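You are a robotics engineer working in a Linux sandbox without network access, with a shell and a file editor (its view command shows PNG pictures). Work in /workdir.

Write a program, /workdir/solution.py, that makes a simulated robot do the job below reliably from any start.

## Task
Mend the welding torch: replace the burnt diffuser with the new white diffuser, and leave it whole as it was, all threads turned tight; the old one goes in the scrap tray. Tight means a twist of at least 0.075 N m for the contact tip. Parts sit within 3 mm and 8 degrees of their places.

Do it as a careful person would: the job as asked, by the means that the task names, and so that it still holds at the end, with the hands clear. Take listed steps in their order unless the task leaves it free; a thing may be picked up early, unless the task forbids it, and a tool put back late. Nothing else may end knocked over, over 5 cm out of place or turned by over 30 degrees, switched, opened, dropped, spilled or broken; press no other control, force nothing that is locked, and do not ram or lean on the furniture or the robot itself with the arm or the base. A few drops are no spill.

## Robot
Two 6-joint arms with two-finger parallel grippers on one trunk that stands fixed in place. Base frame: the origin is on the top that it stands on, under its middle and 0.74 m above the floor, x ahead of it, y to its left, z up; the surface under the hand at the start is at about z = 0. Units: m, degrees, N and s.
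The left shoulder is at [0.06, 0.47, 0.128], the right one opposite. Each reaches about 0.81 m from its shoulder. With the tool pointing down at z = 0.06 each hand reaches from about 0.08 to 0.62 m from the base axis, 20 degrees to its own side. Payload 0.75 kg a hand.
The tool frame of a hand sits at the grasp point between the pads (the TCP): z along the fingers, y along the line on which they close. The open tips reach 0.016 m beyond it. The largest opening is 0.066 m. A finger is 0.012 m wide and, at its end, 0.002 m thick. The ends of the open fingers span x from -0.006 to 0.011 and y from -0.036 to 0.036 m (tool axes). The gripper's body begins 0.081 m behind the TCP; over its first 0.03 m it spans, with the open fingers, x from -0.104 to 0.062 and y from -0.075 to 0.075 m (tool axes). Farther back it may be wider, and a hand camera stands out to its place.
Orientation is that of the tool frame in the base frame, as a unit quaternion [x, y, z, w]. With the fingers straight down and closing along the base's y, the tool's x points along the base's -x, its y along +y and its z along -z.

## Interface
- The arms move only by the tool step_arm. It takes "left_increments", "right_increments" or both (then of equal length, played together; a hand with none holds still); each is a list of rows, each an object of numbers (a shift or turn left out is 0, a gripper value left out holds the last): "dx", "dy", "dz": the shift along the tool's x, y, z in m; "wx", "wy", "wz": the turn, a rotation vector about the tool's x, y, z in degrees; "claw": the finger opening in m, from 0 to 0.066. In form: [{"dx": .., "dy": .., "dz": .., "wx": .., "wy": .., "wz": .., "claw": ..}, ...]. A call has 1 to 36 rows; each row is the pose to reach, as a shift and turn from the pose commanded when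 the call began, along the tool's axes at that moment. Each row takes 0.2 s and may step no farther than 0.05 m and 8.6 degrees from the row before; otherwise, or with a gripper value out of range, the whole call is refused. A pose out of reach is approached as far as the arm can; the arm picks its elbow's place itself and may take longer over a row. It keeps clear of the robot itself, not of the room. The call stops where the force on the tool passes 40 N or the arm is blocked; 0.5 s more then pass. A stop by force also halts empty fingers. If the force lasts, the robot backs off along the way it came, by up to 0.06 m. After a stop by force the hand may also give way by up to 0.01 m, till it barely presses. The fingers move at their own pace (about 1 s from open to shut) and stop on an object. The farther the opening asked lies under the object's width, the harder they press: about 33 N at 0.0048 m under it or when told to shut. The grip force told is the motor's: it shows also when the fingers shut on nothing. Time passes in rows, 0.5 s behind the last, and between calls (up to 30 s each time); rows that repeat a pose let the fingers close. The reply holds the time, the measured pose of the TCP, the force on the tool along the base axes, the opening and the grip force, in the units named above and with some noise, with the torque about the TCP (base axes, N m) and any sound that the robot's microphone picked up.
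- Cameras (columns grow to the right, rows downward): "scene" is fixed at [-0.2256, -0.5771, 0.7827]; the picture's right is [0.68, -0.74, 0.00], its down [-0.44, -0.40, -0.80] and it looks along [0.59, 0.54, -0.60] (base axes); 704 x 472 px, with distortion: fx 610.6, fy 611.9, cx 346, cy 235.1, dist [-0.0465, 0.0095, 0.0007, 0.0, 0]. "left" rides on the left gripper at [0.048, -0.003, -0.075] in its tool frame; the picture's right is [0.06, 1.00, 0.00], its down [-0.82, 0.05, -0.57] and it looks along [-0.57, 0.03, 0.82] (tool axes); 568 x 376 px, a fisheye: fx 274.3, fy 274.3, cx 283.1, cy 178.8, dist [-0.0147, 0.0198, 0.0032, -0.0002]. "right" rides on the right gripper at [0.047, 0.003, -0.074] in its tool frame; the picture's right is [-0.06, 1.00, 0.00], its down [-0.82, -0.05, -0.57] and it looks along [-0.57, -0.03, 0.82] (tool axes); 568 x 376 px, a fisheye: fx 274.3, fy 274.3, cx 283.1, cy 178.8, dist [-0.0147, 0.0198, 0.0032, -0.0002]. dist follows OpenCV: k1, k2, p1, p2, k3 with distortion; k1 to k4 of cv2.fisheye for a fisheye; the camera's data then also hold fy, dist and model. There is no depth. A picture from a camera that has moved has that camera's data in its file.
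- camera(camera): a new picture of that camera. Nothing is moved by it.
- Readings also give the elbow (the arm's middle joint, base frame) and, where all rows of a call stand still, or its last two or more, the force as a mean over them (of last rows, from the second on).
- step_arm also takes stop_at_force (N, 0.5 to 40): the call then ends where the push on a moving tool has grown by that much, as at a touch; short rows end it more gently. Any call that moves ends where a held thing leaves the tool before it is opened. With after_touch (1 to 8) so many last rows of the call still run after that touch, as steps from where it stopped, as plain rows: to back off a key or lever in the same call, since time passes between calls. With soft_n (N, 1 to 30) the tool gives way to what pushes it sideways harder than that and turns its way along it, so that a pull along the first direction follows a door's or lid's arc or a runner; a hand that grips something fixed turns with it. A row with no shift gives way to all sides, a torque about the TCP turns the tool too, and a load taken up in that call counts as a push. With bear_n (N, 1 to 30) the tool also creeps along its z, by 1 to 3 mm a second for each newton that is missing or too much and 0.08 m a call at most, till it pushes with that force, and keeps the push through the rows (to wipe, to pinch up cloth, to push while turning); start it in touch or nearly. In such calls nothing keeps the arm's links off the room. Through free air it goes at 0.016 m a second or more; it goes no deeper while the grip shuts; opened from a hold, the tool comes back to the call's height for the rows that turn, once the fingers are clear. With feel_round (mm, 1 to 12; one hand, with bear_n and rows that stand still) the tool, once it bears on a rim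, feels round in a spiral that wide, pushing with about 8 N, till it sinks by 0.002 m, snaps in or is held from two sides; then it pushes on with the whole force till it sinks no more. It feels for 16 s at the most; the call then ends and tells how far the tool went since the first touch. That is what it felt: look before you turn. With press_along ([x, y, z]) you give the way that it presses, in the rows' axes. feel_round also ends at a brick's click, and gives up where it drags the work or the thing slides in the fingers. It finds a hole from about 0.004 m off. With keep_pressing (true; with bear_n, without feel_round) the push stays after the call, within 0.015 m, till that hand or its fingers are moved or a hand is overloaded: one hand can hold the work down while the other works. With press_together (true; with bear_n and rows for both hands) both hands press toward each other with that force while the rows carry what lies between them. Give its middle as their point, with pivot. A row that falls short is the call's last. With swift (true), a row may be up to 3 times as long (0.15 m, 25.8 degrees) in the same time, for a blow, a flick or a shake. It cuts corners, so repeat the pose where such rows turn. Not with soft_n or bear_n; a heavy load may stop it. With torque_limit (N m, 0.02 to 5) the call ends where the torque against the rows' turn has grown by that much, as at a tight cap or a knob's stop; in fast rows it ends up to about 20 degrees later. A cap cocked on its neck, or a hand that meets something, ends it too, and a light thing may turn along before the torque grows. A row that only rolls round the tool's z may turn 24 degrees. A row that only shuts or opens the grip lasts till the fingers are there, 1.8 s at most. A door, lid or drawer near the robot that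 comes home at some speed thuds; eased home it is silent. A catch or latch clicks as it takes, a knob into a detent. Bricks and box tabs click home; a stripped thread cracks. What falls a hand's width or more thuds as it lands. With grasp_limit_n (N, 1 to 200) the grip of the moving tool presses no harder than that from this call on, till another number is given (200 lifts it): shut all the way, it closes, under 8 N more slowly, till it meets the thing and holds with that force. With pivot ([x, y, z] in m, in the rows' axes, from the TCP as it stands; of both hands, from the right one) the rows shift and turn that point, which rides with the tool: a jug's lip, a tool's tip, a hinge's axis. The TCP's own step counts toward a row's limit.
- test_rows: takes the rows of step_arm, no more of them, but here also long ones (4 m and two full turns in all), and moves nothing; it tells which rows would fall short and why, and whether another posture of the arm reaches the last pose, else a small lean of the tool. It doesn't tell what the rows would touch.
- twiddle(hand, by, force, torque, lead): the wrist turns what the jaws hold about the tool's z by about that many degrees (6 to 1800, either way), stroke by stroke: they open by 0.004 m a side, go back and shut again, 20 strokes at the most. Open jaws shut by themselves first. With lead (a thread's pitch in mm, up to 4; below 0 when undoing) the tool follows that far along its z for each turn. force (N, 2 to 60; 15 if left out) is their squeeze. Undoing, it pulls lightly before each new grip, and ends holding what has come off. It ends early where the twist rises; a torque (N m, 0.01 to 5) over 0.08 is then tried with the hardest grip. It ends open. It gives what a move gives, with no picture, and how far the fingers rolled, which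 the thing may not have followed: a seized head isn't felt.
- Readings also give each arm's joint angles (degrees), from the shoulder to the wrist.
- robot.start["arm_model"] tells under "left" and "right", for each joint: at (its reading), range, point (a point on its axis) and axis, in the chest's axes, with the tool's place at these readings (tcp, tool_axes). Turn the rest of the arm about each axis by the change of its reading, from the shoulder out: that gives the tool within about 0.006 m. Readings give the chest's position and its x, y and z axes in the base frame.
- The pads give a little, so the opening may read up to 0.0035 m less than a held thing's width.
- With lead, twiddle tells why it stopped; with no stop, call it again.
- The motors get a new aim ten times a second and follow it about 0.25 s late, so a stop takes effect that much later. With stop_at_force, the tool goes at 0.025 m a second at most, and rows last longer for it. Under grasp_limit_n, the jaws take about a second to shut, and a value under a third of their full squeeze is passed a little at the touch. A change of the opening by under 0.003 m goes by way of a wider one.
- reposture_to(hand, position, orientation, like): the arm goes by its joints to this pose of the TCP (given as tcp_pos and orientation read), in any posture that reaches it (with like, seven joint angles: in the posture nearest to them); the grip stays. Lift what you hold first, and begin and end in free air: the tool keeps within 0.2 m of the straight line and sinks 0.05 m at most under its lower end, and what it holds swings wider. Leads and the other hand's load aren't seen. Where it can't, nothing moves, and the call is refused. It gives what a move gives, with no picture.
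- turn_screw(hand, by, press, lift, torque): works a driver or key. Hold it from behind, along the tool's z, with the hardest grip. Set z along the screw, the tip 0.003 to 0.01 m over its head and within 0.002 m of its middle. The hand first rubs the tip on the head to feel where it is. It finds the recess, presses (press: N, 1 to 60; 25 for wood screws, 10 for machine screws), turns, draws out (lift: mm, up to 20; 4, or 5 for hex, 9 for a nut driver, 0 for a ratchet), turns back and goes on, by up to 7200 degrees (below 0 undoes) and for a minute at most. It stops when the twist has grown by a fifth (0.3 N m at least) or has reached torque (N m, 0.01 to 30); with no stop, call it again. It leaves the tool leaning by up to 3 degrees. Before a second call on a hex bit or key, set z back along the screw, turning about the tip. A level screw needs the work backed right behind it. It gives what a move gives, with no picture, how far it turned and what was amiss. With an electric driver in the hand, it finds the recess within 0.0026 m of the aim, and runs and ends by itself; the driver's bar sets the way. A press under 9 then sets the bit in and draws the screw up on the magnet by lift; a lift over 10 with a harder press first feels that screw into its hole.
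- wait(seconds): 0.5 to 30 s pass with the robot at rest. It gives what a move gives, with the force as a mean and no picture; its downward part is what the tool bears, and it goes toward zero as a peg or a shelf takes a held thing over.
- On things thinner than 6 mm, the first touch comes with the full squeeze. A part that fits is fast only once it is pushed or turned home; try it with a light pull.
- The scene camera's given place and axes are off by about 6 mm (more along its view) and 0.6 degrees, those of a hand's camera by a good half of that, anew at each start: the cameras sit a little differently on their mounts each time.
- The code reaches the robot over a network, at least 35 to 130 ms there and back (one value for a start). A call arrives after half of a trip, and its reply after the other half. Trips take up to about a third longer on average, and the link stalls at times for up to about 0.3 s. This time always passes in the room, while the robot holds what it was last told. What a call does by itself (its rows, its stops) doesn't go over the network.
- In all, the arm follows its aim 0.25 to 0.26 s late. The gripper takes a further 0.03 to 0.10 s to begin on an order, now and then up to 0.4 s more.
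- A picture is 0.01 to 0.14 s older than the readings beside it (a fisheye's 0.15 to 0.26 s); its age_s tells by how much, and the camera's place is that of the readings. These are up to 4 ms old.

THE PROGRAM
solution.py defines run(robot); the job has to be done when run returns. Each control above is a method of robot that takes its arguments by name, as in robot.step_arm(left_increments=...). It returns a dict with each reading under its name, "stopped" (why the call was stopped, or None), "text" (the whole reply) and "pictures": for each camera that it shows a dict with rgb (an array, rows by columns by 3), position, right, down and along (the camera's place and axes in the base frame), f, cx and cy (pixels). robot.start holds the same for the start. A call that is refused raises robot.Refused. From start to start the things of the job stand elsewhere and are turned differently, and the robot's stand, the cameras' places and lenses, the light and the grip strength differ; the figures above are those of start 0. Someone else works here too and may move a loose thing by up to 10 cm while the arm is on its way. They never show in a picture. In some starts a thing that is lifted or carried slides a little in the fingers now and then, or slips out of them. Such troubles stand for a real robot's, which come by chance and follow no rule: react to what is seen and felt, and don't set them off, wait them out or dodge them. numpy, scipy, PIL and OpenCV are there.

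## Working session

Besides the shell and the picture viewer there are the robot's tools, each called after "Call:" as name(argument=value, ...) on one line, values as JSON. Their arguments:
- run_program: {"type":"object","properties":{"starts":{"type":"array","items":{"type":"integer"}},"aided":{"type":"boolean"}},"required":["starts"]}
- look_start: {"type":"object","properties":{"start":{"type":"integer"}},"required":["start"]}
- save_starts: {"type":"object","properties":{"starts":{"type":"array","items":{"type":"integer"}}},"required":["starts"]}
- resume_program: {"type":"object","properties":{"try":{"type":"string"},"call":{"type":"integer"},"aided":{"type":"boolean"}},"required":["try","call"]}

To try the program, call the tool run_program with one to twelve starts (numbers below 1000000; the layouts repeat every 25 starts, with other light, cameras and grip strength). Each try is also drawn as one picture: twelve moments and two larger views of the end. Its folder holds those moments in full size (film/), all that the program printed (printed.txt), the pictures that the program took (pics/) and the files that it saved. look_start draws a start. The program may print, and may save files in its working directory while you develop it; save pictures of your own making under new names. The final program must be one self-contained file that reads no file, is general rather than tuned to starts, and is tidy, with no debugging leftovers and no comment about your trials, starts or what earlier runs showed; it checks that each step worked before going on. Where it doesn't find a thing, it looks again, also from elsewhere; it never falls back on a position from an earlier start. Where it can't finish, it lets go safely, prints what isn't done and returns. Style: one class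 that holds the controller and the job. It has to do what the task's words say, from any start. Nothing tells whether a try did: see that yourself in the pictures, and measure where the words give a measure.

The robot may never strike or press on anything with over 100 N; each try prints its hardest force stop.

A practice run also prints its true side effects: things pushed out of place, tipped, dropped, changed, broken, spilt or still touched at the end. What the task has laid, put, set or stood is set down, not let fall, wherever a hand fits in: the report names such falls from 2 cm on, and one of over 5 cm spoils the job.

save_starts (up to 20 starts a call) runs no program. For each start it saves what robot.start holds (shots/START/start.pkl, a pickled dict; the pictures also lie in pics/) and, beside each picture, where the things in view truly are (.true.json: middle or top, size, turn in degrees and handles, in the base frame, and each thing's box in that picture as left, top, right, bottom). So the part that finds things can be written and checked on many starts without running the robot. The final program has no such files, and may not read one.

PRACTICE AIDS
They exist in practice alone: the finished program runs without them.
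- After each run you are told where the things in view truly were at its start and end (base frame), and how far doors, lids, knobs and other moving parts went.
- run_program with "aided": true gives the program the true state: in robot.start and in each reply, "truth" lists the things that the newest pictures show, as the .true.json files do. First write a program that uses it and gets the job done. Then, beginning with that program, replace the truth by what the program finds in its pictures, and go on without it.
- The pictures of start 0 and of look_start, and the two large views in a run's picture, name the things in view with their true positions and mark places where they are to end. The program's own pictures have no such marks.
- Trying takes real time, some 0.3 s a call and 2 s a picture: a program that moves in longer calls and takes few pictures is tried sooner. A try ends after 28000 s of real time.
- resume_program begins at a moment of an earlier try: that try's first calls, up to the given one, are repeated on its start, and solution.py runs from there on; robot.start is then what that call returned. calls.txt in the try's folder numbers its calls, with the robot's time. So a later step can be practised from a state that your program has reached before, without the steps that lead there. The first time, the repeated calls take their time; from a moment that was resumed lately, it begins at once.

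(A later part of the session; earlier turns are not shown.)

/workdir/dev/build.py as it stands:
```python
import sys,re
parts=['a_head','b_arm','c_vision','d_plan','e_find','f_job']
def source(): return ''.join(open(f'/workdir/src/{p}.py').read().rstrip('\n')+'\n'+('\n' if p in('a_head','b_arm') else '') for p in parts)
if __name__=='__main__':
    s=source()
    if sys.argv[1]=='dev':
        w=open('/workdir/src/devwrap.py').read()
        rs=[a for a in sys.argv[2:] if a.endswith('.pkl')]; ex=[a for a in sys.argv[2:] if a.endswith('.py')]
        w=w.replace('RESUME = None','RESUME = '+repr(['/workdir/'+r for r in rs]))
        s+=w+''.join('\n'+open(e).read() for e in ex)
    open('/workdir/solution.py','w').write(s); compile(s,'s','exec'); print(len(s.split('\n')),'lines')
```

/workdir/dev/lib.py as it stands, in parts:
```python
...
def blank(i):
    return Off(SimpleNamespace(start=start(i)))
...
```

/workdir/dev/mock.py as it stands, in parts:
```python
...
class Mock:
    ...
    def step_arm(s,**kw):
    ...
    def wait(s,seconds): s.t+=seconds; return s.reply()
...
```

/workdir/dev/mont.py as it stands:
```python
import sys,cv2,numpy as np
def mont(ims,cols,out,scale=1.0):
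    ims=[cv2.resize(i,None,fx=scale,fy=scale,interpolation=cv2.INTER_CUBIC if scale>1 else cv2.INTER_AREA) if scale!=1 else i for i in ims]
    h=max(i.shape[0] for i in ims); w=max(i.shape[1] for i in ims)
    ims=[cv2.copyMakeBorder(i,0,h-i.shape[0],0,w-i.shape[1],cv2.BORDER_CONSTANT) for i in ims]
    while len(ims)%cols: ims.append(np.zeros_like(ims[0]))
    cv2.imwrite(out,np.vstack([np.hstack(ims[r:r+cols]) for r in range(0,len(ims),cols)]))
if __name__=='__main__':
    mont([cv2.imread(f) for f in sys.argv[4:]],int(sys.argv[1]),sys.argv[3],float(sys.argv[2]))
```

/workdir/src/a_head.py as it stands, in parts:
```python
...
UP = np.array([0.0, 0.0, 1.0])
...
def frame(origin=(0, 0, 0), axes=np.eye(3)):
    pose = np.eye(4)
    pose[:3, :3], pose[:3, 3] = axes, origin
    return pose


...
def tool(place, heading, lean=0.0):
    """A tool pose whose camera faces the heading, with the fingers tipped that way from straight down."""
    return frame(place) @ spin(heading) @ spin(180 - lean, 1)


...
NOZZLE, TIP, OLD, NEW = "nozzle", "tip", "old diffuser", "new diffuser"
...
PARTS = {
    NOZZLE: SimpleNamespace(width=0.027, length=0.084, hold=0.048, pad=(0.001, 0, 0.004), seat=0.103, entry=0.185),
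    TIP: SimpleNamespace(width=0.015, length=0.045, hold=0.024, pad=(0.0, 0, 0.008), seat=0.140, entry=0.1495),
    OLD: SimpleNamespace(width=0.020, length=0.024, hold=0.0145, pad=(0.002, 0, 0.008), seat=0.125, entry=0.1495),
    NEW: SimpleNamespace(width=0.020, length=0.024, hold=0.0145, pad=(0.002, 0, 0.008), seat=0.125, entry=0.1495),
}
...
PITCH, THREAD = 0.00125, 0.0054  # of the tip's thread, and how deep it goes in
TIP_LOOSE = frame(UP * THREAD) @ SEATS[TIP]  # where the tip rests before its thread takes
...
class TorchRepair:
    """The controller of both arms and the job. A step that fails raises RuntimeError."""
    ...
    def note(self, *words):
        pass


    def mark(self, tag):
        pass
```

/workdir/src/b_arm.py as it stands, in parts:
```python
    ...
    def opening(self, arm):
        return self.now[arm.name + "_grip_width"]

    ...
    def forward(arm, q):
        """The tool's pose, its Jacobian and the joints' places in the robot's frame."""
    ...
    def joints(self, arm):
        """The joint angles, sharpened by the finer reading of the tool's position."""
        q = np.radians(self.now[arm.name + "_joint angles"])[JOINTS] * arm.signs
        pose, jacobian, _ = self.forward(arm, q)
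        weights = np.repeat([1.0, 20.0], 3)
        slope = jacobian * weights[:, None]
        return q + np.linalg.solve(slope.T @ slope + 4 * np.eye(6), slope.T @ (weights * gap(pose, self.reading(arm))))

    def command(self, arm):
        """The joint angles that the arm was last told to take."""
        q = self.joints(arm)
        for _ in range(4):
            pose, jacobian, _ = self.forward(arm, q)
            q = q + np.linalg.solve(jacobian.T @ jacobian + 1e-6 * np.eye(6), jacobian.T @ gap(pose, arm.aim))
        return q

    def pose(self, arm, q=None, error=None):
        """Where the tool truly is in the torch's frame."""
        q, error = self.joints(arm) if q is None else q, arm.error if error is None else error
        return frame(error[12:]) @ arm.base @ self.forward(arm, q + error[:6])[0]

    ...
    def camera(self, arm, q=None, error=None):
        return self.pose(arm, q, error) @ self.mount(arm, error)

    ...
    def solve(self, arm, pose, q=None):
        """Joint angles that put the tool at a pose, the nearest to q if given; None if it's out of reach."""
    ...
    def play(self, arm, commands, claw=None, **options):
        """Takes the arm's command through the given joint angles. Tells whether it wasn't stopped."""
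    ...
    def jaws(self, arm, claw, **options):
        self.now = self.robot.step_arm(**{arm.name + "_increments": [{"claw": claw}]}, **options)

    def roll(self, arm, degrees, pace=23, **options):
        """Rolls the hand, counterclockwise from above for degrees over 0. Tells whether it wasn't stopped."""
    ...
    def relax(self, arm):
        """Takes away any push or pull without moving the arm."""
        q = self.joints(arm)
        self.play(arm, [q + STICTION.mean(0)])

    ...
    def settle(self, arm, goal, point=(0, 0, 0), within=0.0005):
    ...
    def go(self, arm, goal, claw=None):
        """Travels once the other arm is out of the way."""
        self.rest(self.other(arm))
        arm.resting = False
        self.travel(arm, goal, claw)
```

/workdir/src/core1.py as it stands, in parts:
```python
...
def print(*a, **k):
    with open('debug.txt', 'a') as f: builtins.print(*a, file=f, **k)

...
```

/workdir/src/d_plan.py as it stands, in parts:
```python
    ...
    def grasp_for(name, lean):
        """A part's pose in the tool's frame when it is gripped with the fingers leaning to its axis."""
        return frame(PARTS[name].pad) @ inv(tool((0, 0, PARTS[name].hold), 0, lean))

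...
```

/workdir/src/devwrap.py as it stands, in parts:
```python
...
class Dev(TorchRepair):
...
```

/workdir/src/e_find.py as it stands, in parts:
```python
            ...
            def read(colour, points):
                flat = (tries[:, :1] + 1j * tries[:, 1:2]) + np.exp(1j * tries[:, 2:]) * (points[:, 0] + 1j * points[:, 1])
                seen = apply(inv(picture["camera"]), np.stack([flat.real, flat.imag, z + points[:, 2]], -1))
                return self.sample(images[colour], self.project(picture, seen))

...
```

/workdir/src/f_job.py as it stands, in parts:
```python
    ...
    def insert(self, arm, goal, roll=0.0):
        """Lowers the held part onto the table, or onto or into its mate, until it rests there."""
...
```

```bash
cd /workdir && cat > dev/e12.py <<'E'
def go_on(self):
    arm = self.turner
    def tipt():
        t = [x for x in self.truth if x["name"] == "contact tip"]
        return (int(round(t[0]["centre"][2] * 1e3)) % 10, int(t[0]["yaw"])) if t else (0, 0)
    def steps(tag, step, n, limit=9, pace=23):
        out = []
        for k in range(n):
            self.roll(arm, step, pace=pace)
            tq = self.now[arm.name + "_wrist_torque"][2]
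            out.append("%d/%d:%d" % (*tipt(), round(tq * 100)))
            if abs(tq) > limit: break
        self.note(tag, "q5", round(np.degrees(self.joints(arm)[5]), 1), "z", round(self.pose(arm)[2, 3] * 1e3, 2), self.now[arm.name + "_wrist_force"], self.opening(arm), " ".join(out))
        return abs(tq) > limit
    self.robot.camera(camera=arm.name)
    steps("on", -2, 12, 0.25, 1)
    def shift(d):
        self.now = self.robot.step_arm(**{arm.name + "_increments": [{"dz": d}]}); arm.aim = arm.aim @ frame((0, 0, d))
    def attempt(tag):
        steps(tag + " undo", 12, 1, pace=3)
        if not steps(tag + " on", -2, 14, 0.25, 1):
            steps("passed, back", 34, 1, pace=4)
            steps("again", -2, 4, 0.25, 1)
    attempt("plain")
    shift(0.004); attempt("push4"); 
    shift(0.004); attempt("push8"); shift(-0.008)
    shift(-0.004); attempt("pull4"); shift(0.004)
    self.relax(arm); attempt("relaxed")
    for k in range(2):
        steps("undo", 12, 1, pace=3)
        self.jaws(arm, 0.026); self.roll(arm, -60)
        self.settle(arm, frame((0, 0, 0.172), self.pose(arm)[:3, :3]), (0, 0, 0), 0.0005); self.jaws(arm, 0.0)
        steps("regrip on", -2, 14, 0.25, 1)
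Dev.go_on = go_on
E
python3 dev/build.py dev runs/013_start13/state_nearly.pkl dev/e12.py
```

```text
1346 lines
```

Call:
resume_program(try="runs/013_start13", call=398, aided=true)

```text
start 13: the program ran to its end; ended at 540 s after 74 calls; force stops 0; side effects: torch tip is still touched; picture: runs/019_start13/film.png
truly, at the start (base frame, m): white diffuser middle [0.349, 0.047, 0.012], turned -129.0 degrees; contact tip middle [0.26, 0.0, 0.163], turned -90.0 degrees; gas nozzle middle [0.26, 0.0, 0.145], turned -90.0 degrees; torch scrap top [0.21, -0.24, 0.004], turned -90.0 degrees; scrap tray middle [0.21, -0.24, 0.015], turned -90.0 degrees; torch leaflet middle [0.506, 0.097, 0.133], turned -90.0 degrees
truly, at the end (base frame, m): white diffuser middle [0.26, 0.0, 0.137], turned -95.0 degrees; contact tip middle [0.26, 0.0, 0.163], turned 139.0 degrees; gas nozzle middle [0.14, -0.024, 0.042], turned -83.0 degrees; burnt diffuser middle [0.213, -0.245, 0.016], turned -116.0 degrees; torch scrap top [0.21, -0.24, 0.004], turned -90.0 degrees; torch leaflet middle [0.506, 0.097, 0.133], turned -90.0 degrees; scrap tray middle [0.21, -0.24, 0.015], turned -90.0 degrees
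```

```bash
cd /workdir && grep -v "settle\|feed\|refine\|LOOK" runs/019_start13/debug.txt | cut -c1-300 | head -34
```

```text
[398 469s] RESUMED /workdir/runs/013_start13/state_nearly.pkl
[406 475s] on q5 100.6 z 172.09 [0.8, 0.1, 0.6] 0.014 3/149:7 3/147:0 3/145:2 3/143:8 3/141:3 3/139:3 3/139:31
[407 477s] plain undo q5 110.8 z 172.19 [-3.4, -7.6, -1.8] 0.014 3/148:-4
[413 482s] plain on q5 100.3 z 172.1 [2.6, 4.4, 6.5] 0.014 3/147:0 3/144:2 3/143:2 3/141:2 3/139:2 3/139:31
[415 485s] push4 undo q5 110.5 z 172.02 [1.8, 5.1, 12.2] 0.014 3/148:-2
[421 490s] push4 on q5 100.4 z 172.05 [0.6, 1.2, 6.2] 0.014 3/147:3 3/144:1 3/143:3 3/141:4 3/139:3 3/139:30
[423 493s] push8 undo q5 110.7 z 172.03 [-3.8, -7.5, 5.6] 0.014 3/148:-2
[429 498s] push8 on q5 100.2 z 171.9 [2.1, 5.5, 12.3] 0.0143 3/147:3 3/145:3 3/143:0 3/140:5 3/139:7 3/139:29
[432 501s] pull4 undo q5 110.6 z 172.13 [-2.4, -7.7, -1.5] 0.014 3/148:-5
[438 507s] pull4 on q5 100.5 z 172.11 [0.5, -0.6, -0.5] 0.014 3/147:2 3/145:-1 3/143:0 3/141:1 3/139:3 3/139:32
[441 510s] relaxed undo q5 112.0 z 172.11 [-0.3, 0.1, 5.4] 0.014 3/149:-3
[448 517s] relaxed on q5 99.9 z 172.08 [0.7, 0.8, 1.4] 0.0143 3/148:4 3/146:3 3/144:1 3/142:3 3/140:7 3/139:16 3/139:35
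[449 518s] undo q5 109.7 z 172.1 [-1.7, -3.6, 1.2] 0.014 3/147:-5
[458 527s] regrip on q5 39.9 z 173.25 [-1.8, -7.8, -2.0] 0.0143 3/145:0 3/143:6 3/141:7 3/139:4 3/139:22 3/139:33
[459 528s] undo q5 50.1 z 173.26 [-2.0, -3.2, 0.0] 0.014 3/148:-2
[472 540s] regrip on q5 -19.7 z 170.45 [-2.1, -9.8, -2.5] 0.014 3/146:4 3/144:4 3/142:5 3/140:4 3/139:22 3/139:28
[472 540s] END cpu 0
```

```bash
cd /workdir && cat > dev/e13.py <<'E'
def go_on(self):
    arm = self.turner
    def tipt():
        t = [x for x in self.truth if x["name"] == "contact tip"]
        return (int(round(t[0]["centre"][2] * 1e3)) % 10, int(t[0]["yaw"])) if t else (0, 0)
    def steps(tag, step, n, limit=9, pace=23):
        out = []
        for k in range(n):
            self.roll(arm, step, pace=pace)
            tq = self.now[arm.name + "_wrist_torque"][2]
            out.append("%d/%d:%d" % (*tipt(), round(tq * 100)))
            if abs(tq) > limit: break
        self.note(tag, "q5", round(np.degrees(self.joints(arm)[5]), 1), "z", round(self.pose(arm)[2, 3] * 1e3, 2), self.now[arm.name + "_wrist_force"], self.opening(arm), " ".join(out))
        return abs(tq) > limit
    access = self.insert(arm, TIP_LOOSE, np.radians(130))
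    steps("in", -0.1, 1)
    total = 0
    for k in range(6):
        steps("stroke", -60, 4 if k < 5 else 3, 0.25)
        total += 240 if k < 5 else 180
        self.relax(arm)
        self.jaws(arm, 0.026)
        self.roll(arm, 240 if k < 5 else 180)
        goal = frame(-UP * PITCH * total / 360) @ access.place @ inv(self.grasp_for(TIP, 0))
        self.settle(arm, goal, PARTS[TIP].pad, 0.001)
        self.robot.camera(camera=arm.name)
        self.jaws(arm, 0.0)
    self.mark("nearly")
    steps("on", -40, 1, 0.25)
    steps("on", -3, 50, 0.25, 2)
    steps("undo", 1, 12, 9, 1)
    steps("undo", 140, 1)
    steps("on", -60, 1)
    steps("on", -3, 50, 0.25, 2)
Dev.go_on = go_on
E
python3 dev/build.py dev runs/013_start13/state_new.pkl runs/013_start3/state_new.pkl dev/e13.py
```

```text
1347 lines
```

Call:
resume_program(try="runs/013_start3", call=189, aided=true)

```text
start 3: the program ran to its end; ended at 387 s after 136 calls; force stops 0; side effects: torch tip is still touched; picture: runs/020_start3/film.png
truly, at the start (base frame, m): white diffuser middle [0.325, 0.04, 0.02], turned -46.0 degrees; contact tip middle [0.36, 0.05, 0.163], turned -90.0 degrees; gas nozzle middle [0.36, 0.05, 0.145], turned -90.0 degrees; torch scrap top [0.31, -0.19, 0.004], turned -90.0 degrees; scrap tray middle [0.31, -0.19, 0.015], turned -90.0 degrees; torch leaflet middle [0.529, 0.002, 0.133], turned -79.0 degrees
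truly, at the end (base frame, m): white diffuser middle [0.325, 0.04, 0.02], turned -46.0 degrees; contact tip middle [0.36, 0.05, 0.163], turned 148.0 degrees; gas nozzle middle [0.192, 0.157, 0.042], turned -113.0 degrees; burnt diffuser middle [0.31, -0.187, 0.016], turned -109.0 degrees; torch scrap top [0.31, -0.19, 0.004], turned -90.0 degrees; torch leaflet middle [0.529, 0.002, 0.133], turned -79.0 degrees; scrap tray middle [0.31, -0.19, 0.015], turned -90.0 degrees
```

```bash
cd /workdir && grep -v "settle\|feed\|refine\|LOOK" runs/020_start3/debug.txt | cut -c1-700 | head -34
```

```text
[189 244s] RESUMED /workdir/runs/013_start3/state_new.pkl
[189 244s] travel right 0 0 0.85 [  7. -33. 113.   3. 101.  12.]
[190 247s] travel left 0 0 0.85 [ 55.  34.  41.  -0. 102. 112.]
[193 252s] locate tip 16 18 [ 0.3 -1.   0. ] [-1.  -0.  -0.6]
[193 252s]       TRUE tip [ -1.   2. 211.] tilt 1 yaw 148.0 | mine-true (array([-0.6, -0.6,  1. ]), 0.9)
[199 257s] locate tip 15 21 [0.1 0.2 0. ] [ 0.1 -0.  -0.1]
[199 257s]       TRUE tip [ -1.   1. 176.] tilt 1 yaw 148.0 | mine-true (array([-0.3, -0.9,  1.6]), 1.0)
[208 265s] in q5 111.9 z 175.0 [2.9, -6.0, 16.4] 0.0141 8/149:1
[212 270s] stroke q5 -127.4 z 173.58 [-4.3, 5.3, 0.0] 0.0144 8/89:3 7/29:4 7/-31:4 7/-92:3
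[223 282s] stroke q5 -125.5 z 176.19 [-5.8, 5.3, 0.7] 0.0141 7/-149:0 6/151:0 6/91:1 6/31:0
[234 294s] stroke q5 -126.0 z 175.37 [-0.2, -0.9, 3.5] 0.0141 6/-29:2 6/-89:0 5/-149:1 5/151:2
[245 306s] stroke q5 -125.1 z 174.42 [-0.6, -1.5, 4.4] 0.0141 5/92:5 5/32:2 5/-29:4 4/-89:0
[257 320s] stroke q5 -125.9 z 173.24 [-3.7, 3.6, -0.6] 0.0141 4/-149:-1 4/151:2 4/91:-1 4/31:-1
[269 333s] stroke q5 -66.5 z 173.79 [6.2, -9.7, 0.0] 0.0141 3/-29:3 3/-90:-1 3/-150:3
[278 341s] MARK nearly call 278 cpu 1
[279 342s] on q5 73.7 z 172.46 [0.5, -1.3, 0.0] 0.0141 3/171:8
[287 351s] on q5 50.3 z 172.27 [-0.1, -1.0, 0.0] 0.0141 3/167:10 3/165:16 3/162:11 3/159:12 3/156:17 3/153:18 3/150:15 3/148:33
[299 360s] undo q5 60.5 z 172.27 [-1.6, 2.2, 0.6] 0.0141 3/148:13 3/148:-8 3/148:-17 3/149:-17 3/150:-18 3/151:-17 3/152:-20 3/153:-18 3/154:-15 3/155:-16 3/156:-13 3/157:-17
[301 362s]   TEXT step_arm None ['left hand out of reach, approached as far as the arm can: row 3 (row 3: joint 6 at its end (1 is at the shoulder); short by 0.002 m and 8.0 degrees)']
[302 364s] undo q5 175.1 z 172.4 [0.0, 0.1, 8.2] 0.0141 3/-88:-2
[303 365s] on q5 115.8 z 172.18 [0.3, 1.1, 4.6] 0.0141 3/-147:1
[325 387s] on q5 50.2 z 171.94 [-1.8, 1.9, 1.1] 0.0141 3/-151:1 3/-154:7 3/-157:3 3/-160:5 3/-163:1 3/-166:4 3/-169:6 3/-172:2 3/-175:0 3/-178:3 3/179:4 3/176:4 3/173:6 3/170:6 3/167:9 3/164:13 3/161:13 3/158:12 3/156:15 3/153:19 3/150:19 3/148:27
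[325 387s] END cpu 2
```

```bash
cd /workdir
cat > dev/fr.py <<'E'
import pickle,glob,numpy as np
np.set_printoptions(precision=2,suppress=True,linewidth=200)
for d in sorted(glob.glob('runs/013_start*/moves.pkl')):
    M=pickle.load(open(d,'rb'))
    for arm in('left','right'):
        m=[x for x in M if x['arm']==arm and abs(np.linalg.norm(x['f']))<30 and x['by'].startswith(('steer','travel'))]
        if len(m)<15: continue
        dq=np.degrees([x['q']-x['q0'] for x in m]); tn=np.degrees([x['u']-x['q'] for x in m])
        print(d.split('/')[1],arm,len(m))
        for j in range(6):
            s=''
            for sg in(-1,1):
                k=dq[:,j]*sg>0.25
                s+=' %+d n%3d %s'%(sg,k.sum(),np.percentile(tn[k,j],[10,25,50,75,90]) if k.sum()>3 else '')
            k=np.abs(dq[:,j])<0.06
            s+=' still %s'%(np.percentile(tn[k,j],[2,10,90,98]) if k.sum()>3 else '')
            if j<5: print('   ',j,s)
E
python3 dev/fr.py
```

```text
013_start12 left 116
    0  -1 n  6 [-0.49 -0.32 -0.14 -0.1   0.12] +1 n  5 [-0.2  -0.08  0.13  0.2   0.2 ] still [-0.16 -0.1   0.06  0.1 ]
    1  -1 n 34 [-2.99 -2.82 -2.66 -2.46 -0.91] +1 n 30 [-0.57 -0.37 -0.24 -0.05  0.82] still [-2.91 -2.58 -0.73  0.77]
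    2  -1 n 53 [-1.13 -0.84 -0.66 -0.42 -0.16] +1 n 38 [-0.23  0.03  0.33  0.48  0.69] still [-0.47 -0.41  0.12  0.33]
    3  -1 n  6 [-0.08  0.    0.02  0.04  0.06] +1 n 10 [-0.03 -0.02  0.06  0.16  0.23] still [-0.19 -0.12  0.26  0.32]
    4  -1 n 43 [-0.83 -0.61 -0.48 -0.31 -0.08] +1 n 54 [-0.09  0.02  0.22  0.34  0.53] still [-0.17 -0.17 -0.16 -0.15]
013_start13 left 68
    0  -1 n  7 [-0.27 -0.18 -0.04 -0.02  0.04] +1 n  5 [0.01 0.07 0.15 0.27 0.44] still [-0.12 -0.05  0.13  0.14]
    1  -1 n 21 [-3.15 -2.67 -2.29 -1.32 -0.85] +1 n 13 [-0.57 -0.4  -0.25 -0.08  0.2 ] still [-2.96 -2.36 -0.89 -0.31]
    2  -1 n 21 [-1.47 -1.08 -0.88 -0.7  -0.26] +1 n 31 [-0.5  -0.09  0.23  0.42  0.63] still [-0.97 -0.86 -0.11 -0.08]
    3  -1 n 14 [-0.22 -0.11  0.01  0.15  0.29] +1 n 18 [-0.41 -0.1   0.01  0.09  0.22] still [-0.64 -0.2   0.09  0.22]
    4  -1 n 32 [-0.71 -0.54 -0.27 -0.1   0.4 ] +1 n 25 [-0.5  -0.12  0.26  0.36  0.61] still 
013_start13 right 163
    0  -1 n 13 [-0.35 -0.21 -0.13 -0.12 -0.02] +1 n 16 [0.06 0.16 0.19 0.3  0.34] still [-0.14 -0.08  0.14  0.17]
    1  -1 n 40 [-2.92 -2.67 -2.37 -1.53 -0.93] +1 n 36 [-0.7  -0.53 -0.21 -0.02  0.17] still [-2.84 -2.37 -0.32 -0.01]
    2  -1 n 56 [-1.78 -1.24 -0.96 -0.5  -0.1 ] +1 n 59 [-0.48 -0.05  0.14  0.31  0.59] still [-1.32 -0.77 -0.    0.55]
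    3  -1 n 28 [-0.3  -0.18 -0.09 -0.03 -0.  ] +1 n 27 [-0.19 -0.08  0.    0.13  0.21] still [-0.51 -0.25  0.14  0.31]
    4  -1 n 58 [-0.67 -0.47 -0.32 -0.16  0.01] +1 n 58 [-0.15  0.05  0.3   0.44  0.8 ] still [-0.46 -0.42  0.48  0.7 ]
013_start3 left 101
    0  -1 n 11 [-0.52 -0.39 -0.23 -0.15 -0.05] +1 n  7 [-0.05  0.07  0.3   0.4   0.52] still [-0.16 -0.13  0.13  0.21]
    1  -1 n 18 [-3.22 -2.95 -1.85 -1.31 -1.09] +1 n 19 [-1.65 -0.29 -0.1   0.11  0.29] still [-2.89 -2.05 -0.9   0.59]
    2  -1 n 37 [-1.2  -1.08 -0.79 -0.57 -0.34] +1 n 40 [-0.24 -0.12  0.14  0.39  0.56] still [-1.34 -1.29  0.2   0.32]
    3  -1 n 15 [-0.27 -0.15 -0.07 -0.01  0.04] +1 n 15 [-0.15 -0.05 -0.01  0.09  0.19] still [-0.45 -0.29  0.16  0.2 ]
    4  -1 n 38 [-0.77 -0.59 -0.39 -0.19 -0.06] +1 n 39 [-0.29 -0.04  0.17  0.35  0.47] still [-0.6  -0.42  0.63  0.63]
013_start3 right 69
    0  -1 n  3  +1 n  7 [-0.09  0.08  0.24  0.57  1.05] still [-0.11 -0.09  0.03  0.15]
    1  -1 n 19 [-3.23 -2.57 -1.63 -0.81  0.22] +1 n 19 [-0.81 -0.42 -0.19  0.1   0.26] still [-3.02 -2.13 -0.26  0.26]
    2  -1 n 26 [-1.53 -1.25 -0.89 -0.38  0.3 ] +1 n 25 [-1.26 -0.53  0.11  0.32  0.54] still [-2.16 -2.06 -0.09  1.29]
    3  -1 n 12 [-0.51 -0.28 -0.14  0.06  0.14] +1 n 12 [-0.25 -0.14 -0.04  0.1   0.18] still [-0.49 -0.33  0.33  0.39]
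    4  -1 n 34 [-0.94 -0.63 -0.31 -0.03  0.36] +1 n 25 [-0.5  -0.09  0.09  0.25  0.46] still 
013_start7 right 18
    0  -1 n  6 [-0.27 -0.23 -0.22 -0.22 -0.15] +1 n 12 [0.15 0.16 0.19 0.21 0.3 ] still 
    1  -1 n  8 [-2.46 -2.32 -2.06 -1.84 -1.44] +1 n 10 [-0.45 -0.38 -0.24 -0.09 -0.06] still 
    2  -1 n 10 [-1.02 -0.93 -0.79 -0.67 -0.6 ] +1 n  8 [-0.08 -0.06 -0.01  0.08  0.19] still 
    3  -1 n  7 [-0.2  -0.2  -0.16 -0.12 -0.08] +1 n  9 [-0.04 -0.02  0.06  0.11  0.21] still 
    4  -1 n  9 [-0.49 -0.34 -0.32 -0.13 -0.01] +1 n  9 [-0.01  0.01  0.13  0.25  0.31] still 
013_start9 left 308
    0  -1 n 15 [-0.67 -0.41 -0.25 -0.21 -0.12] +1 n 10 [-0.04  0.02  0.13  0.19  0.22] still [-0.67 -0.18  0.06  0.14]
    1  -1 n 49 [-3.13 -2.89 -2.19 -1.15 -0.69] +1 n 40 [-1.7  -1.15 -0.71 -0.44 -0.2 ] still [-3.05 -2.65 -0.78  0.01]
    2  -1 n 90 [-1.05 -0.8  -0.4   0.2   0.55] +1 n109 [-0.32 -0.01  0.25  0.53  0.89] still [-0.88 -0.5   0.72  1.01]
    3  -1 n 40 [-0.45 -0.33 -0.13 -0.04  0.03] +1 n 37 [-0.17 -0.09 -0.    0.09  0.2 ] still [-0.38 -0.22  0.26  0.38]
    4  -1 n103 [-0.67 -0.5  -0.26 -0.01  0.14] +1 n 88 [-0.58 -0.34 -0.09  0.2   0.5 ] still [-0.56 -0.49  0.2   0.57]
013_start9 right 118
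    0  -1 n  7 [-0.29 -0.24 -0.2  -0.14 -0.03] +1 n 10 [0.04 0.1  0.25 0.38 0.42] still [-0.14 -0.11  0.03  0.1 ]
    1  -1 n 24 [-3.03 -2.64 -2.31 -1.33 -0.35] +1 n 24 [-0.34 -0.32 -0.18  0.01  0.1 ] still [-2.38 -1.64 -0.29  0.02]
    2  -1 n 42 [-1.28 -1.08 -0.96 -0.71 -0.35] +1 n 38 [-0.13  0.07  0.3   0.46  0.73] still [-0.68 -0.58 -0.12  0.19]
    3  -1 n 19 [-0.31 -0.18  0.02  0.12  0.3 ] +1 n 18 [-0.16 -0.06  0.05  0.11  0.31] still [-0.36 -0.16  0.25  0.43]
    4  -1 n 49 [-0.84 -0.65 -0.38 -0.16 -0.04] +1 n 46 [-0.22  0.03  0.16  0.29  0.44] still [-0.54 -0.51  0.08  0.26]
```

```bash
cd /workdir && cat dev/lib.py | head -30; cat > dev/fr.py <<'E'
exec(open('dev/lib.py').read())
import pickle,glob
from scipy.optimize import least_squares
np.set_printoptions(precision=2,suppress=True,linewidth=200)
B=blank(0)
R=[]
for d in sorted(glob.glob('runs/013_start*/moves.pkl')):
    for x in pickle.load(open(d,'rb')):
        a=B.arms[x['arm']=='right']
        if not(x['by'].startswith('travel') or x['by'].startswith('steer') and x['part'] is None and x['w']>0.02): continue
        pose,J,P=B.forward(a,x['q'])
        h=lambda p,j: np.cross(p-P[j],[0,0,-1])@J[:3,j]
        R.append(dict(x,run=d.split('/')[1][4:],g1=[h(P[2],1),h(P[4],1),h(pose[:3,3],1)],g2=[h(P[4],2),h(pose[:3,3],2)],g4=[h(pose[:3,3],4)]))
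print(len(R))
dq=np.degrees([x['q']-x['q0'] for x in R]); tn=np.degrees([x['u']-x['q'] for x in R]); tr=np.array([x['by'].startswith('travel') for x in R])
for j,key in((1,'g1'),(2,'g2'),(4,'g4'),(0,'g1'),(3,'g4')):
    G=np.array([[1]+x[key] for x in R])
    for sg in(-1,1):
        for lab,k in(('small',(dq[:,j]*sg>0.2)&(dq[:,j]*sg<1)),('mid',(dq[:,j]*sg>1)&(dq[:,j]*sg<6)),('big',dq[:,j]*sg>6)):
            if k.sum()<8: continue
            r=least_squares(lambda c:G[k]@c-tn[k,j],np.zeros(G.shape[1]),loss='soft_l1',f_scale=0.1)
            print(j,sg,lab,k.sum(),'med',np.median(tn[k,j]).round(2),'sd0',np.percentile(np.abs(tn[k,j]-np.median(tn[k,j])),68).round(2),r.x,'res',np.percentile(np.abs(r.fun),[68,90]))
pickle.dump(R,open('dev/R.pkl','wb'))
E
python3 dev/fr.py
```

```text
import sys; sys.path.insert(0,'/workdir/dev')
import pickle, time
from build import source
exec(source())
from cam import start, truth
from mont import mont
np.set_printoptions(precision=4, suppress=True, linewidth=220)
class Off(TorchRepair):
    quiet=False
    def note(self,*w):
        if not self.quiet: print(*w)
def blank(i):
    return Off(SimpleNamespace(start=start(i)))
def overlay(v,pic,scale=2,box=None,names=None):
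    things=v.in_view(pic['camera'])
    im=cv2.resize(pic['rgb'][...,::-1],None,fx=scale,fy=scale,interpolation=cv2.INTER_CUBIC)
    E=v.expected_edges(pic,things,things)
    uv=v.project(pic,E[:,:3])
    for p,o in zip(uv,E[:,3:5]):
        c=(p+.5)*scale-.5; cv2.line(im,tuple(np.int32(c.round())),tuple(np.int32((c+o*scale*.7).round())),(0,0,255),1)
    cs,_=cv2.findContours(cv2.resize(np.uint8(pic['hidden']),None,fx=scale,fy=scale,interpolation=cv2.INTER_NEAREST),cv2.RETR_LIST,cv2.CHAIN_APPROX_NONE); cv2.drawContours(im,cs,-1,(0,160,0),1)
    return im if box is None else im[box[1]*scale:box[3]*scale,box[0]*scale:box[2]*scale]
def restore(e,when='after'):
    v=Off.__new__(Off); v.random=np.random.default_rng(0); v.now=e['now']; v.last_seen={}; v.__dict__.update(pickle.loads(e[when]))
    arm=[a for a in v.arms if a.name==e['hand']][0]; pic=v.develop(arm,e['pic']); pic['camera']=v.camera(arm)
    return v,arm,pic
314
1 -1 small 27 med -2.63 sd0 0.33 [-1.3  -3.08 -0.95 -0.55] res [0.2  0.44]
1 -1 mid 33 med -2.32 sd0 0.57 [-1.84 -6.76  1.24 -0.3 ] res [0.17 0.35]
1 -1 big 51 med -1.34 sd0 0.82 [-1.37 -3.43  1.46 -2.42] res [0.23 0.44]
1 1 small 19 med -0.38 sd0 0.28 [-0.9  -7.54  6.73 -2.41] res [0.2  0.45]
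1 1 mid 22 med -0.25 sd0 0.21 [ 1.75  5.76 -6.55  0.12] res [0.17 0.58]
1 1 big 48 med -0.21 sd0 0.33 [  3.25  12.5  -11.27  -0.91] res [0.31 0.71]
2 -1 small 32 med -0.72 sd0 0.46 [-1.46  2.77 -0.15] res [0.43 1.01]
2 -1 mid 38 med -0.79 sd0 0.31 [ 0.56 -2.17 -2.35] res [0.29 0.78]
2 -1 big 50 med -0.69 sd0 0.61 [-5.74 18.58 -0.89] res [0.65 1.25]
2 1 small 26 med 0.19 sd0 0.33 [ 2.76 -5.78 -3.15] res [0.34 0.6 ]
2 1 mid 65 med 0.13 sd0 0.36 [-1.58  3.51  2.03] res [0.3 0.7]
2 1 big 59 med 0.24 sd0 0.26 [-0.02  3.34 -2.2 ] res [0.27 0.49]
4 -1 small 33 med -0.34 sd0 0.31 [-0.24 -3.25] res [0.28 0.42]
4 -1 mid 69 med -0.4 sd0 0.25 [-0.32 -1.21] res [0.25 0.53]
4 -1 big 62 med -0.42 sd0 0.27 [-0.41  0.01] res [0.26 0.44]
4 1 small 28 med -0.02 sd0 0.26 [ 0.02 -1.24] res [0.24 0.5 ]
4 1 mid 51 med 0.14 sd0 0.3 [ 0.2  -0.97] res [0.29 0.63]
4 1 big 42 med 0.15 sd0 0.38 [0.15 0.07] res [0.38 0.71]
0 -1 big 50 med -0.2 sd0 0.18 [-0.28  1.14  0.17 -0.29] res [0.17 0.31]
0 1 big 61 med 0.19 sd0 0.16 [ 0.82  0.92 -2.98  1.03] res [0.14 0.25]
3 -1 small 50 med -0.01 sd0 0.1 [-0.04  0.92] res [0.09 0.26]
3 -1 mid 19 med -0.14 sd0 0.15 [-0.04 -1.23] res [0.13 0.19]
3 -1 big 8 med -0.19 sd0 0.16 [-0.11 -0.74] res [0.1  0.35]
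3 1 small 56 med 0.04 sd0 0.14 [ 0.05 -0.67] res [0.13 0.3 ]
3 1 mid 35 med 0.04 sd0 0.14 [ 0.05 -0.11] res [0.14 0.33]
```

```bash
cd /workdir && python3 - <<'E'
import pickle,numpy as np
np.set_printoptions(precision=2,suppress=True,linewidth=200,formatter={'float':lambda x:'%6.2f'%x})
M=[x for x in pickle.load(open('runs/013_start12/moves.pkl','rb')) if x['arm']=='left']
for x in M[4:62]:
    d=np.degrees
    print('%3d %-13s %-3s'%(x['call'],x['by'][:13],(x['part'] or '')[:3]),'q',d(x['q'])[[1,2,4]].round(),'du',d(x['u']-x['u0'])[[1,2,4]],'dq',d(x['q']-x['q0'])[[1,2,4]],'tn',d(x['u']-x['q'])[[1,2,4]],'fz %5.1f'%x['f'][2])
E
```

```text
 14 travel/rest       q [-34.00 114.00 101.00] du [-64.24  77.27 -14.17] dq [-63.83  76.79 -13.73] tn [ -0.80   0.03  -0.43] fz   3.9
 28 travel/go         q [ 33.00  75.00  74.00] du [ 67.36 -39.70 -26.82] dq [ 67.37 -39.62 -26.48] tn [ -0.28  -0.52  -0.49] fz   0.7
 31 steer/feed        q [ 34.00  76.00  72.00] du [  0.92   1.42  -2.05] dq [  0.76   0.93  -2.19] tn [ -0.32   0.17  -0.24] fz   3.1
 32 steer/feed        q [ 35.00  77.00  71.00] du [  0.81   1.12  -1.52] dq [  0.89   0.86  -1.14] tn [ -0.40   0.42  -0.62] fz   2.2
 33 steer/feed        q [ 35.00  78.00  69.00] du [  0.77   0.90  -1.80] dq [  0.77   0.84  -1.56] tn [ -0.40   0.48  -0.86] fz   3.1
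 34 steer/settle      q [ 36.00  78.00  69.00] du [ -0.00  -0.58  -0.25] dq [  0.14   0.01  -0.51] tn [ -0.54  -0.11  -0.60] fz   2.4
 35 steer/settle      q [ 36.00  78.00  69.00] du [ -1.60   0.26   0.42] dq [  0.02  -0.01  -0.02] tn [ -2.15   0.16  -0.16] fz  -1.8
 36 steer/settle      q [ 36.00  78.00  69.00] du [ -0.41   0.28  -0.00] dq [ -0.01   0.09   0.01] tn [ -2.56   0.35  -0.17] fz  -1.1
 37 steer/settle      q [ 35.00  78.00  69.00] du [ -0.40   0.18  -0.00] dq [ -0.25   0.57  -0.01] tn [ -2.70  -0.04  -0.15] fz  -1.6
 38 steer/settle      q [ 35.00  78.00  69.00] du [ -0.36  -0.06  -0.47] dq [ -0.41  -0.01  -0.19] tn [ -2.65  -0.09  -0.44] fz  -2.8
 39 steer/settle      q [ 35.00  78.00  68.00] du [  0.90  -0.01  -0.22] dq [ -0.02   0.02  -0.32] tn [ -1.73  -0.12  -0.34] fz  -0.4
 41 steer/feed    new q [ 35.00  78.00  69.00] du [ -1.17   0.00   1.20] dq [ -0.31   0.05   0.62] tn [ -2.58  -0.16   0.24] fz  -2.6
 42 steer/feed    new q [ 33.00  78.00  69.00] du [ -1.15   0.00   0.16] dq [ -1.11   0.06   0.10] tn [ -2.62  -0.22   0.29] fz  -2.4
 43 steer/feed    new q [ 33.00  77.00  72.00] du [ -0.24  -2.17   2.46] dq [ -0.18  -1.68   2.49] tn [ -2.68  -0.70   0.26] fz  -4.8
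 44 steer/feed    new q [ 33.00  76.00  73.00] du [ -0.71  -0.83   1.45] dq [ -0.59  -1.04   1.67] tn [ -2.80  -0.50   0.04] fz  -4.0
 45 steer/feed    new q [ 32.00  76.00  74.00] du [ -0.94   0.00   0.62] dq [ -1.05  -0.03   0.47] tn [ -2.69  -0.47   0.19] fz  -3.5
 46 travel/go     new q [ 46.00  52.00  84.00] du [ 16.41 -23.88   9.97] dq [ 14.27 -23.75   9.98] tn [ -0.56  -0.60   0.19] fz  -1.0
 49 steer/settle  new q [ 46.00  51.00  85.00] du [ -0.00  -1.05   1.50] dq [  0.05  -0.93   1.39] tn [ -0.79  -0.45   0.20] fz  -1.5
 50 steer/feed    new q [ 47.00  51.00  85.00] du [  1.77   0.00  -0.59] dq [  1.16   0.02  -0.42] tn [ -0.17  -0.47   0.03] fz   2.0
 51 steer/feed    new q [ 48.00  53.00  83.00] du [  0.40   1.94  -2.05] dq [  0.26   2.04  -2.24] tn [ -0.04  -0.56   0.21] fz   2.9
 52 steer/feed    new q [ 48.00  53.00  82.00] du [  0.44   0.00  -0.77] dq [  0.78   0.10  -0.29] tn [ -0.38  -0.66  -0.27] fz   1.5
 53 steer/feed    new q [ 49.00  53.00  82.00] du [  0.43  -0.00  -0.59] dq [  0.33  -0.14  -0.56] tn [ -0.28  -0.52  -0.30] fz   1.7
 54 steer/feed    new q [ 49.00  52.00  82.00] du [  0.33   0.00  -0.04] dq [  0.15  -0.28  -0.16] tn [ -0.10  -0.23  -0.18] fz   3.3
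 55 steer/feed    new q [ 49.00  52.00  81.00] du [ -0.15   0.73  -0.18] dq [ -0.07   0.15  -0.16] tn [ -0.18   0.35  -0.21] fz   8.5
 56 relax/let_go  new q [ 49.00  52.00  81.00] du [ -0.82  -0.77   0.21] dq [  0.02  -0.06   0.03] tn [ -1.02  -0.37  -0.03] fz   2.6
 58 steer/feed        q [ 49.00  50.00  84.00] du [ -0.00  -3.26   3.77] dq [  0.08  -2.50   3.11] tn [ -1.11  -1.14   0.75] fz  -1.5
 59 steer/feed        q [ 49.00  49.00  86.00] du [ -2.03  -0.29   0.98] dq [  0.03  -1.11   1.98] tn [ -3.16  -0.31  -0.25] fz  -3.8
 60 steer/feed        q [ 47.00  49.00  86.00] du [ -1.54   0.00   0.07] dq [ -1.59  -0.29   0.11] tn [ -3.12  -0.02  -0.29] fz  -1.6
 61 travel/go         q [ 27.00  47.00 108.00] du [-16.92  -2.23  21.98] dq [-19.96  -1.84  21.68] tn [ -0.08  -0.41   0.01] fz   3.2
 64 steer/settle      q [ 28.00  46.00 108.00] du [  0.59  -1.50   0.53] dq [  0.58  -0.74   0.16] tn [ -0.09  -1.28   0.49] fz  -4.4
 65 steer/settle      q [ 28.00  44.00 109.00] du [ -0.16  -0.50   0.28] dq [  0.41  -1.63   0.89] tn [ -0.66  -0.15  -0.11] fz  -5.6
 66 steer/settle      q [ 28.00  44.00 109.00] du [ -0.00   0.49  -0.00] dq [  0.01  -0.04   0.05] tn [ -0.67   0.38  -0.17] fz   2.1
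 67 steer/settle      q [ 28.00  45.00 109.00] du [ -0.00   0.43  -0.00] dq [ -0.04   0.92  -0.16] tn [ -0.64  -0.10  -0.00] fz   3.2
 68 steer/feed        q [ 28.00  50.00 105.00] du [ -2.81   5.23  -4.31] dq [ -0.56   4.82  -3.79] tn [ -2.89   0.30  -0.52] fz   4.7
 69 steer/feed        q [ 25.00  57.00 100.00] du [ -2.23   6.01  -4.85] dq [ -2.69   6.51  -5.30] tn [ -2.43  -0.20  -0.07] fz   4.0
 70 steer/feed        q [ 25.00  59.00  97.00] du [  0.68   2.43  -2.27] dq [ -0.12   2.60  -2.40] tn [ -1.63  -0.37   0.07] fz   3.7
 71 steer/feed        q [ 25.00  61.00  96.00] du [ -0.00   2.58  -2.29] dq [ -0.02   1.78  -1.70] tn [ -1.61   0.43  -0.52] fz   2.5
 72 steer/feed        q [ 25.00  64.00  93.00] du [ -0.00   2.30  -1.99] dq [ -0.07   3.15  -2.49] tn [ -1.54  -0.42  -0.03] fz   3.2
 73 steer/feed        q [ 25.00  66.00  91.00] du [ -0.00   2.61  -2.76] dq [ -0.02   1.94  -2.23] tn [ -1.52   0.25  -0.55] fz   4.0
 74 steer/feed        q [ 25.00  68.00  89.00] du [ -0.00   2.29  -2.40] dq [  0.00   2.23  -2.39] tn [ -1.52   0.31  -0.56] fz   2.0
 75 steer/feed        q [ 25.00  69.00  88.00] du [ -0.00   0.80  -0.87] dq [ -0.07   0.71  -0.80] tn [ -1.46   0.40  -0.63] fz   3.0
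 76 steer/feed        q [ 25.00  69.00  88.00] du [ -0.00   0.19  -0.19] dq [  0.00   0.38  -0.31] tn [ -1.46   0.21  -0.51] fz   0.6
 79 steer/settle      q [ 25.00  69.00  87.00] du [ -0.45  -0.30  -0.18] dq [ -0.00  -0.02  -0.20] tn [ -1.91  -0.08  -0.49] fz  -0.6
 81 steer/feed    noz q [ 25.00  68.00  89.00] du [ -0.15  -2.35   2.49] dq [  0.03  -1.51   1.83] tn [ -2.08  -0.92   0.17] fz  -9.1
 82 steer/feed    noz q [ 25.00  66.00  91.00] du [ -0.22  -1.57   1.44] dq [  0.01  -1.81   1.69] tn [ -2.30  -0.67  -0.08] fz  -5.5
 83 steer/feed    noz q [ 25.00  64.00  92.00] du [ -0.22  -1.65   1.80] dq [ -0.01  -1.57   1.48] tn [ -2.51  -0.74   0.25] fz  -5.3
 84 steer/feed    noz q [ 25.00  63.00  94.00] du [ -0.14  -1.70   1.70] dq [ -0.04  -1.66   1.65] tn [ -2.60  -0.78   0.30] fz  -5.6
 85 steer/feed    noz q [ 25.00  61.00  96.00] du [  0.85  -1.91   1.80] dq [  0.00  -1.98   1.90] tn [ -1.75  -0.71   0.20] fz  -4.5
 86 steer/feed    noz q [ 25.00  59.00  98.00] du [  0.00  -1.95   1.65] dq [  0.03  -2.20   1.91] tn [ -1.78  -0.47  -0.06] fz  -3.9
 87 steer/feed    noz q [ 25.00  57.00  99.00] du [  0.03  -2.20   1.85] dq [  0.01  -1.63   1.25] tn [ -1.76  -1.04   0.53] fz  -5.0
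 88 steer/feed    noz q [ 25.00  55.00 101.00] du [  0.01  -1.91   1.67] dq [  0.00  -2.31   2.09] tn [ -1.75  -0.64   0.11] fz  -6.1
 89 steer/feed    noz q [ 26.00  51.00 105.00] du [  3.18  -4.76   3.87] dq [  1.57  -4.12   3.41] tn [ -0.13  -1.28   0.57] fz  -5.8
 90 steer/feed    noz q [ 27.00  47.00 107.00] du [  0.81  -3.28   2.45] dq [  0.88  -3.41   2.49] tn [ -0.21  -1.15   0.53] fz  -6.3
 91 steer/feed    noz q [ 28.00  46.00 108.00] du [  0.17  -0.63   0.48] dq [  0.69  -1.47   1.15] tn [ -0.73  -0.31  -0.14] fz  -7.6
 92 travel/go     noz q [ 18.00  88.00  75.00] du [-11.36  43.33 -33.20] dq [ -9.47  42.67 -32.86] tn [ -2.63   0.35  -0.48] fz  -1.0
 95 steer/settle  noz q [ 18.00  88.00  75.00] du [ -0.54  -0.41  -0.28] dq [ -0.69  -0.02  -0.31] tn [ -2.45  -0.08  -0.40] fz  -1.4
 96 steer/feed    noz q [ 18.00  90.00  72.00] du [  0.70   2.35  -3.01] dq [ -0.02   1.97  -2.81] tn [ -1.73   0.30  -0.61] fz   0.0
 97 steer/feed    noz q [ 19.00  91.00  71.00] du [  2.83   0.36  -0.65] dq [  1.27   0.52  -0.87] tn [ -0.17   0.14  -0.39] fz   3.4
```

```bash
cd /workdir && cat > dev/e14.py <<'E'
def go_on(self):
    arm = self.turner
    data = []
    def rec(tag, q0, u0):
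        data.append(dict(tag=tag, q0=q0, u0=u0, q=self.joints(arm), u=self.command(arm), f=self.now[arm.name + "_wrist_force"], fm=self.now.get(arm.name + "_mean force"), t=self.now["time_s"]))
    rnd = np.random.default_rng(1)
    for place in ((0.0, -0.08, 0.24), (-0.08, -0.22, 0.1), (0.12, -0.08, 0.12)):
        q = self.solve(arm, tool(place, 40))
        if q is None: self.note("none", place); continue
        self.go(arm, q)
        for mode in ("1", "1+2", "3", "3+1"):
            for k in range(14):
                q0, u0 = self.joints(arm), self.command(arm)
                sign = np.where(rnd.random(6) < 0.5, 1, -1) if k % 2 == 0 else sign
                if k % 2 == 0: sign = np.where(np.abs(q0 - q) > 0.03, np.sign(q - q0), sign)
                edge = np.radians(np.where(sign > 0, [0.2, -0.24, 0.15, 0.05, 0.2, 0.1], [-0.2, -2.3, -0.75, -0.05, -0.35, -0.1]))
                u = q0 + edge + sign * np.radians(rnd.uniform(0.2, 1.2, 6))
                n, still = int(mode[0]), int(mode[2:] or 0)
                TorchRepair.play(self, arm, list(np.linspace(u0, u, n + 1)[1:]) + [u] * still); rec(mode, q0, u0)
                q0 = self.joints(arm)
                self.now = self.robot.wait(seconds=1.0); rec("wait" + mode, q0, u)
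    pickle.dump(data, open("steps.pkl", "wb"))
Dev.go_on = go_on
E
python3 dev/build.py dev runs/013_start13/state_unscrew.pkl dev/e14.py
```

```text
1335 lines
```

Call:
resume_program(try="runs/013_start13", call=99, aided=true)

```text
start 13: the program ran to its end; ended at 609 s after 339 calls; force stops 0; side effects: none; picture: runs/021_start13/film.png
truly, at the start (base frame, m): white diffuser middle [0.349, 0.047, 0.012], turned -129.0 degrees; contact tip middle [0.26, 0.0, 0.163], turned -90.0 degrees; gas nozzle middle [0.26, 0.0, 0.145], turned -90.0 degrees; torch scrap top [0.21, -0.24, 0.004], turned -90.0 degrees; scrap tray middle [0.21, -0.24, 0.015], turned -90.0 degrees; torch leaflet middle [0.506, 0.097, 0.133], turned -90.0 degrees
truly, at the end (base frame, m): white diffuser middle [0.349, 0.047, 0.012], turned -129.0 degrees; contact tip middle [0.26, 0.0, 0.163], turned -90.0 degrees; gas nozzle middle [0.14, -0.024, 0.042], turned -83.0 degrees; burnt diffuser middle [0.261, 0.001, 0.137], turned -90.0 degrees; torch scrap top [0.21, -0.24, 0.004], turned -90.0 degrees; torch leaflet middle [0.506, 0.097, 0.133], turned -90.0 degrees; scrap tray middle [0.21, -0.24, 0.015], turned -90.0 degrees
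```

```bash
cd /workdir && tail -3 runs/021_start13/debug.txt | cut -c1-200; cat > dev/fr2.py <<'E'
import pickle,numpy as np
np.set_printoptions(precision=2,suppress=True,linewidth=200,formatter={'float':lambda x:'%5.2f'%x})
D=pickle.load(open('runs/021_start13/steps.pkl','rb')); d=np.degrees
for p in range(len(D)//112):
  E=D[p*112:(p+1)*112]; print('posture',d(E[0]['q']).round())
  for mode in("1","1+2","3","3+1"):
    A=[x for x in E if x['tag']==mode]; W=[x for x in E if x['tag']=='wait'+mode]
    sg=np.sign([x['u']-x['q0']-np.radians([0,-1.3,-.3,0,-.07,0]) for x in A]); dq=d([w['q']-a['q0'] for a,w in zip(A,W)])
    drift=d([x['q']-x['q0'] for x in W]); tn=d([x['u']-x['q'] for x in W])
    s=' '.join('%5.2f±%.2f %5.2f±%.2f|'%tuple(v for z in(-1,1) for k in[(sg[:,j]==z)&(np.abs(dq[:,j])>.08)] for v in((tn[k,j].mean(),tn[k,j].std()) if k.sum() else (9,9))) for j in(0,1,2,3,4))
    print(' %-4s drift'%mode,np.sqrt((drift**2).mean(0))[:5],s)
E
python3 dev/fr2.py
```

```text
[212 305s] travel right 0 0 0.85 [-66. -10. 127.   1.  60. -25.]
[325 457s] travel right 0 0 0.85 [-52.  30.  67.   1.  81. -11.]
[438 609s] END cpu 2
posture [-66.00 15.00 68.00  1.00 96.00 -23.00]
 1    drift [ 0.07  0.13  0.19  0.09  0.12] -0.01±0.11  0.08±0.09| -2.29±0.12 -0.22±0.22| -0.52±0.36 -0.07±0.18| -0.16±0.06  0.09±0.12| -0.24±0.17  0.22±0.15|
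 1+2  drift [ 0.03  0.05  0.06  0.05  0.04] -0.11±0.09  0.19±0.08| -2.49±0.10 -0.27±0.20| -0.52±0.38  0.14±0.35| -0.14±0.15  0.14±0.10| -0.18±0.27  0.00±0.31|
 3    drift [ 0.03  0.12  0.12  0.05  0.12] -0.12±0.10  0.20±0.08| -2.43±0.16 -0.24±0.20| -0.61±0.29  0.13±0.15| -0.18±0.08  0.07±0.12| -0.18±0.23  0.08±0.16|
 3+1  drift [ 0.03  0.07  0.06  0.03  0.05] -0.14±0.07  0.12±0.11| -2.37±0.18 -0.05±0.11| -0.64±0.23 -0.09±0.18| -0.15±0.10  0.06±0.07| -0.24±0.17  0.15±0.12|
posture [-67.00 -10.00 128.00  0.00 62.00 -26.00]
 1    drift [ 0.08  0.11  0.10  0.06  0.11]  0.03±0.14  0.35±0.25| -1.42±0.14  0.15±0.18| -0.71±0.06 -0.12±0.17| -0.21±0.11  0.14±0.17| -0.27±0.13  0.13±0.11|
 1+2  drift [ 0.02  0.03  0.08  0.03  0.03]  0.08±0.09  0.25±0.15| -1.40±0.13  0.16±0.17| -0.80±0.19 -0.17±0.09| -0.19±0.14  0.03±0.16| -0.14±0.17  0.19±0.11|
 3    drift [ 0.08  0.09  0.11  0.04  0.15]  0.05±0.08  0.29±0.11| -1.65±0.13  0.01±0.11| -0.57±0.14  0.01±0.13| -0.15±0.16 -0.01±0.10| -0.08±0.12  0.11±0.10|
 3+1  drift [ 0.03  0.04  0.09  0.02  0.04] -0.11±0.08  0.33±0.14| -1.75±0.21  0.10±0.13| -0.65±0.23 -0.15±0.14| -0.22±0.11  0.05±0.10| -0.12±0.16  0.23±0.20|
posture [-52.00 31.00 65.00  1.00 82.00 -10.00]
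 1    drift [ 0.05  0.07  0.13  0.12  0.06] -0.03±0.07  0.15±0.09| -2.62±0.14 -0.49±0.16| -0.62±0.32  0.15±0.32| -0.16±0.12  0.11±0.18| -0.23±0.22  0.09±0.21|
 1+2  drift [ 0.03  0.05  0.06  0.01  0.06] -0.12±0.09  0.07±0.08| -2.55±0.14 -0.10±0.07| -0.73±0.18  0.07±0.36| -0.17±0.17  0.14±0.10| -0.08±0.20  0.03±0.25|
 3    drift [ 0.04  0.06  0.08  0.07  0.07] -0.16±0.11  0.07±0.06| -2.48±0.20 -0.17±0.11| -0.86±0.24 -0.29±0.18| -0.11±0.12  0.04±0.09|  0.03±0.27  0.22±0.15|
 3+1  drift [ 0.02  0.06  0.07  0.03  0.02] -0.17±0.08  0.08±0.13| -2.58±0.19 -0.21±0.16| -0.71±0.24 -0.15±0.33| -0.07±0.12  0.11±0.08| -0.08±0.26  0.26±0.19|
```

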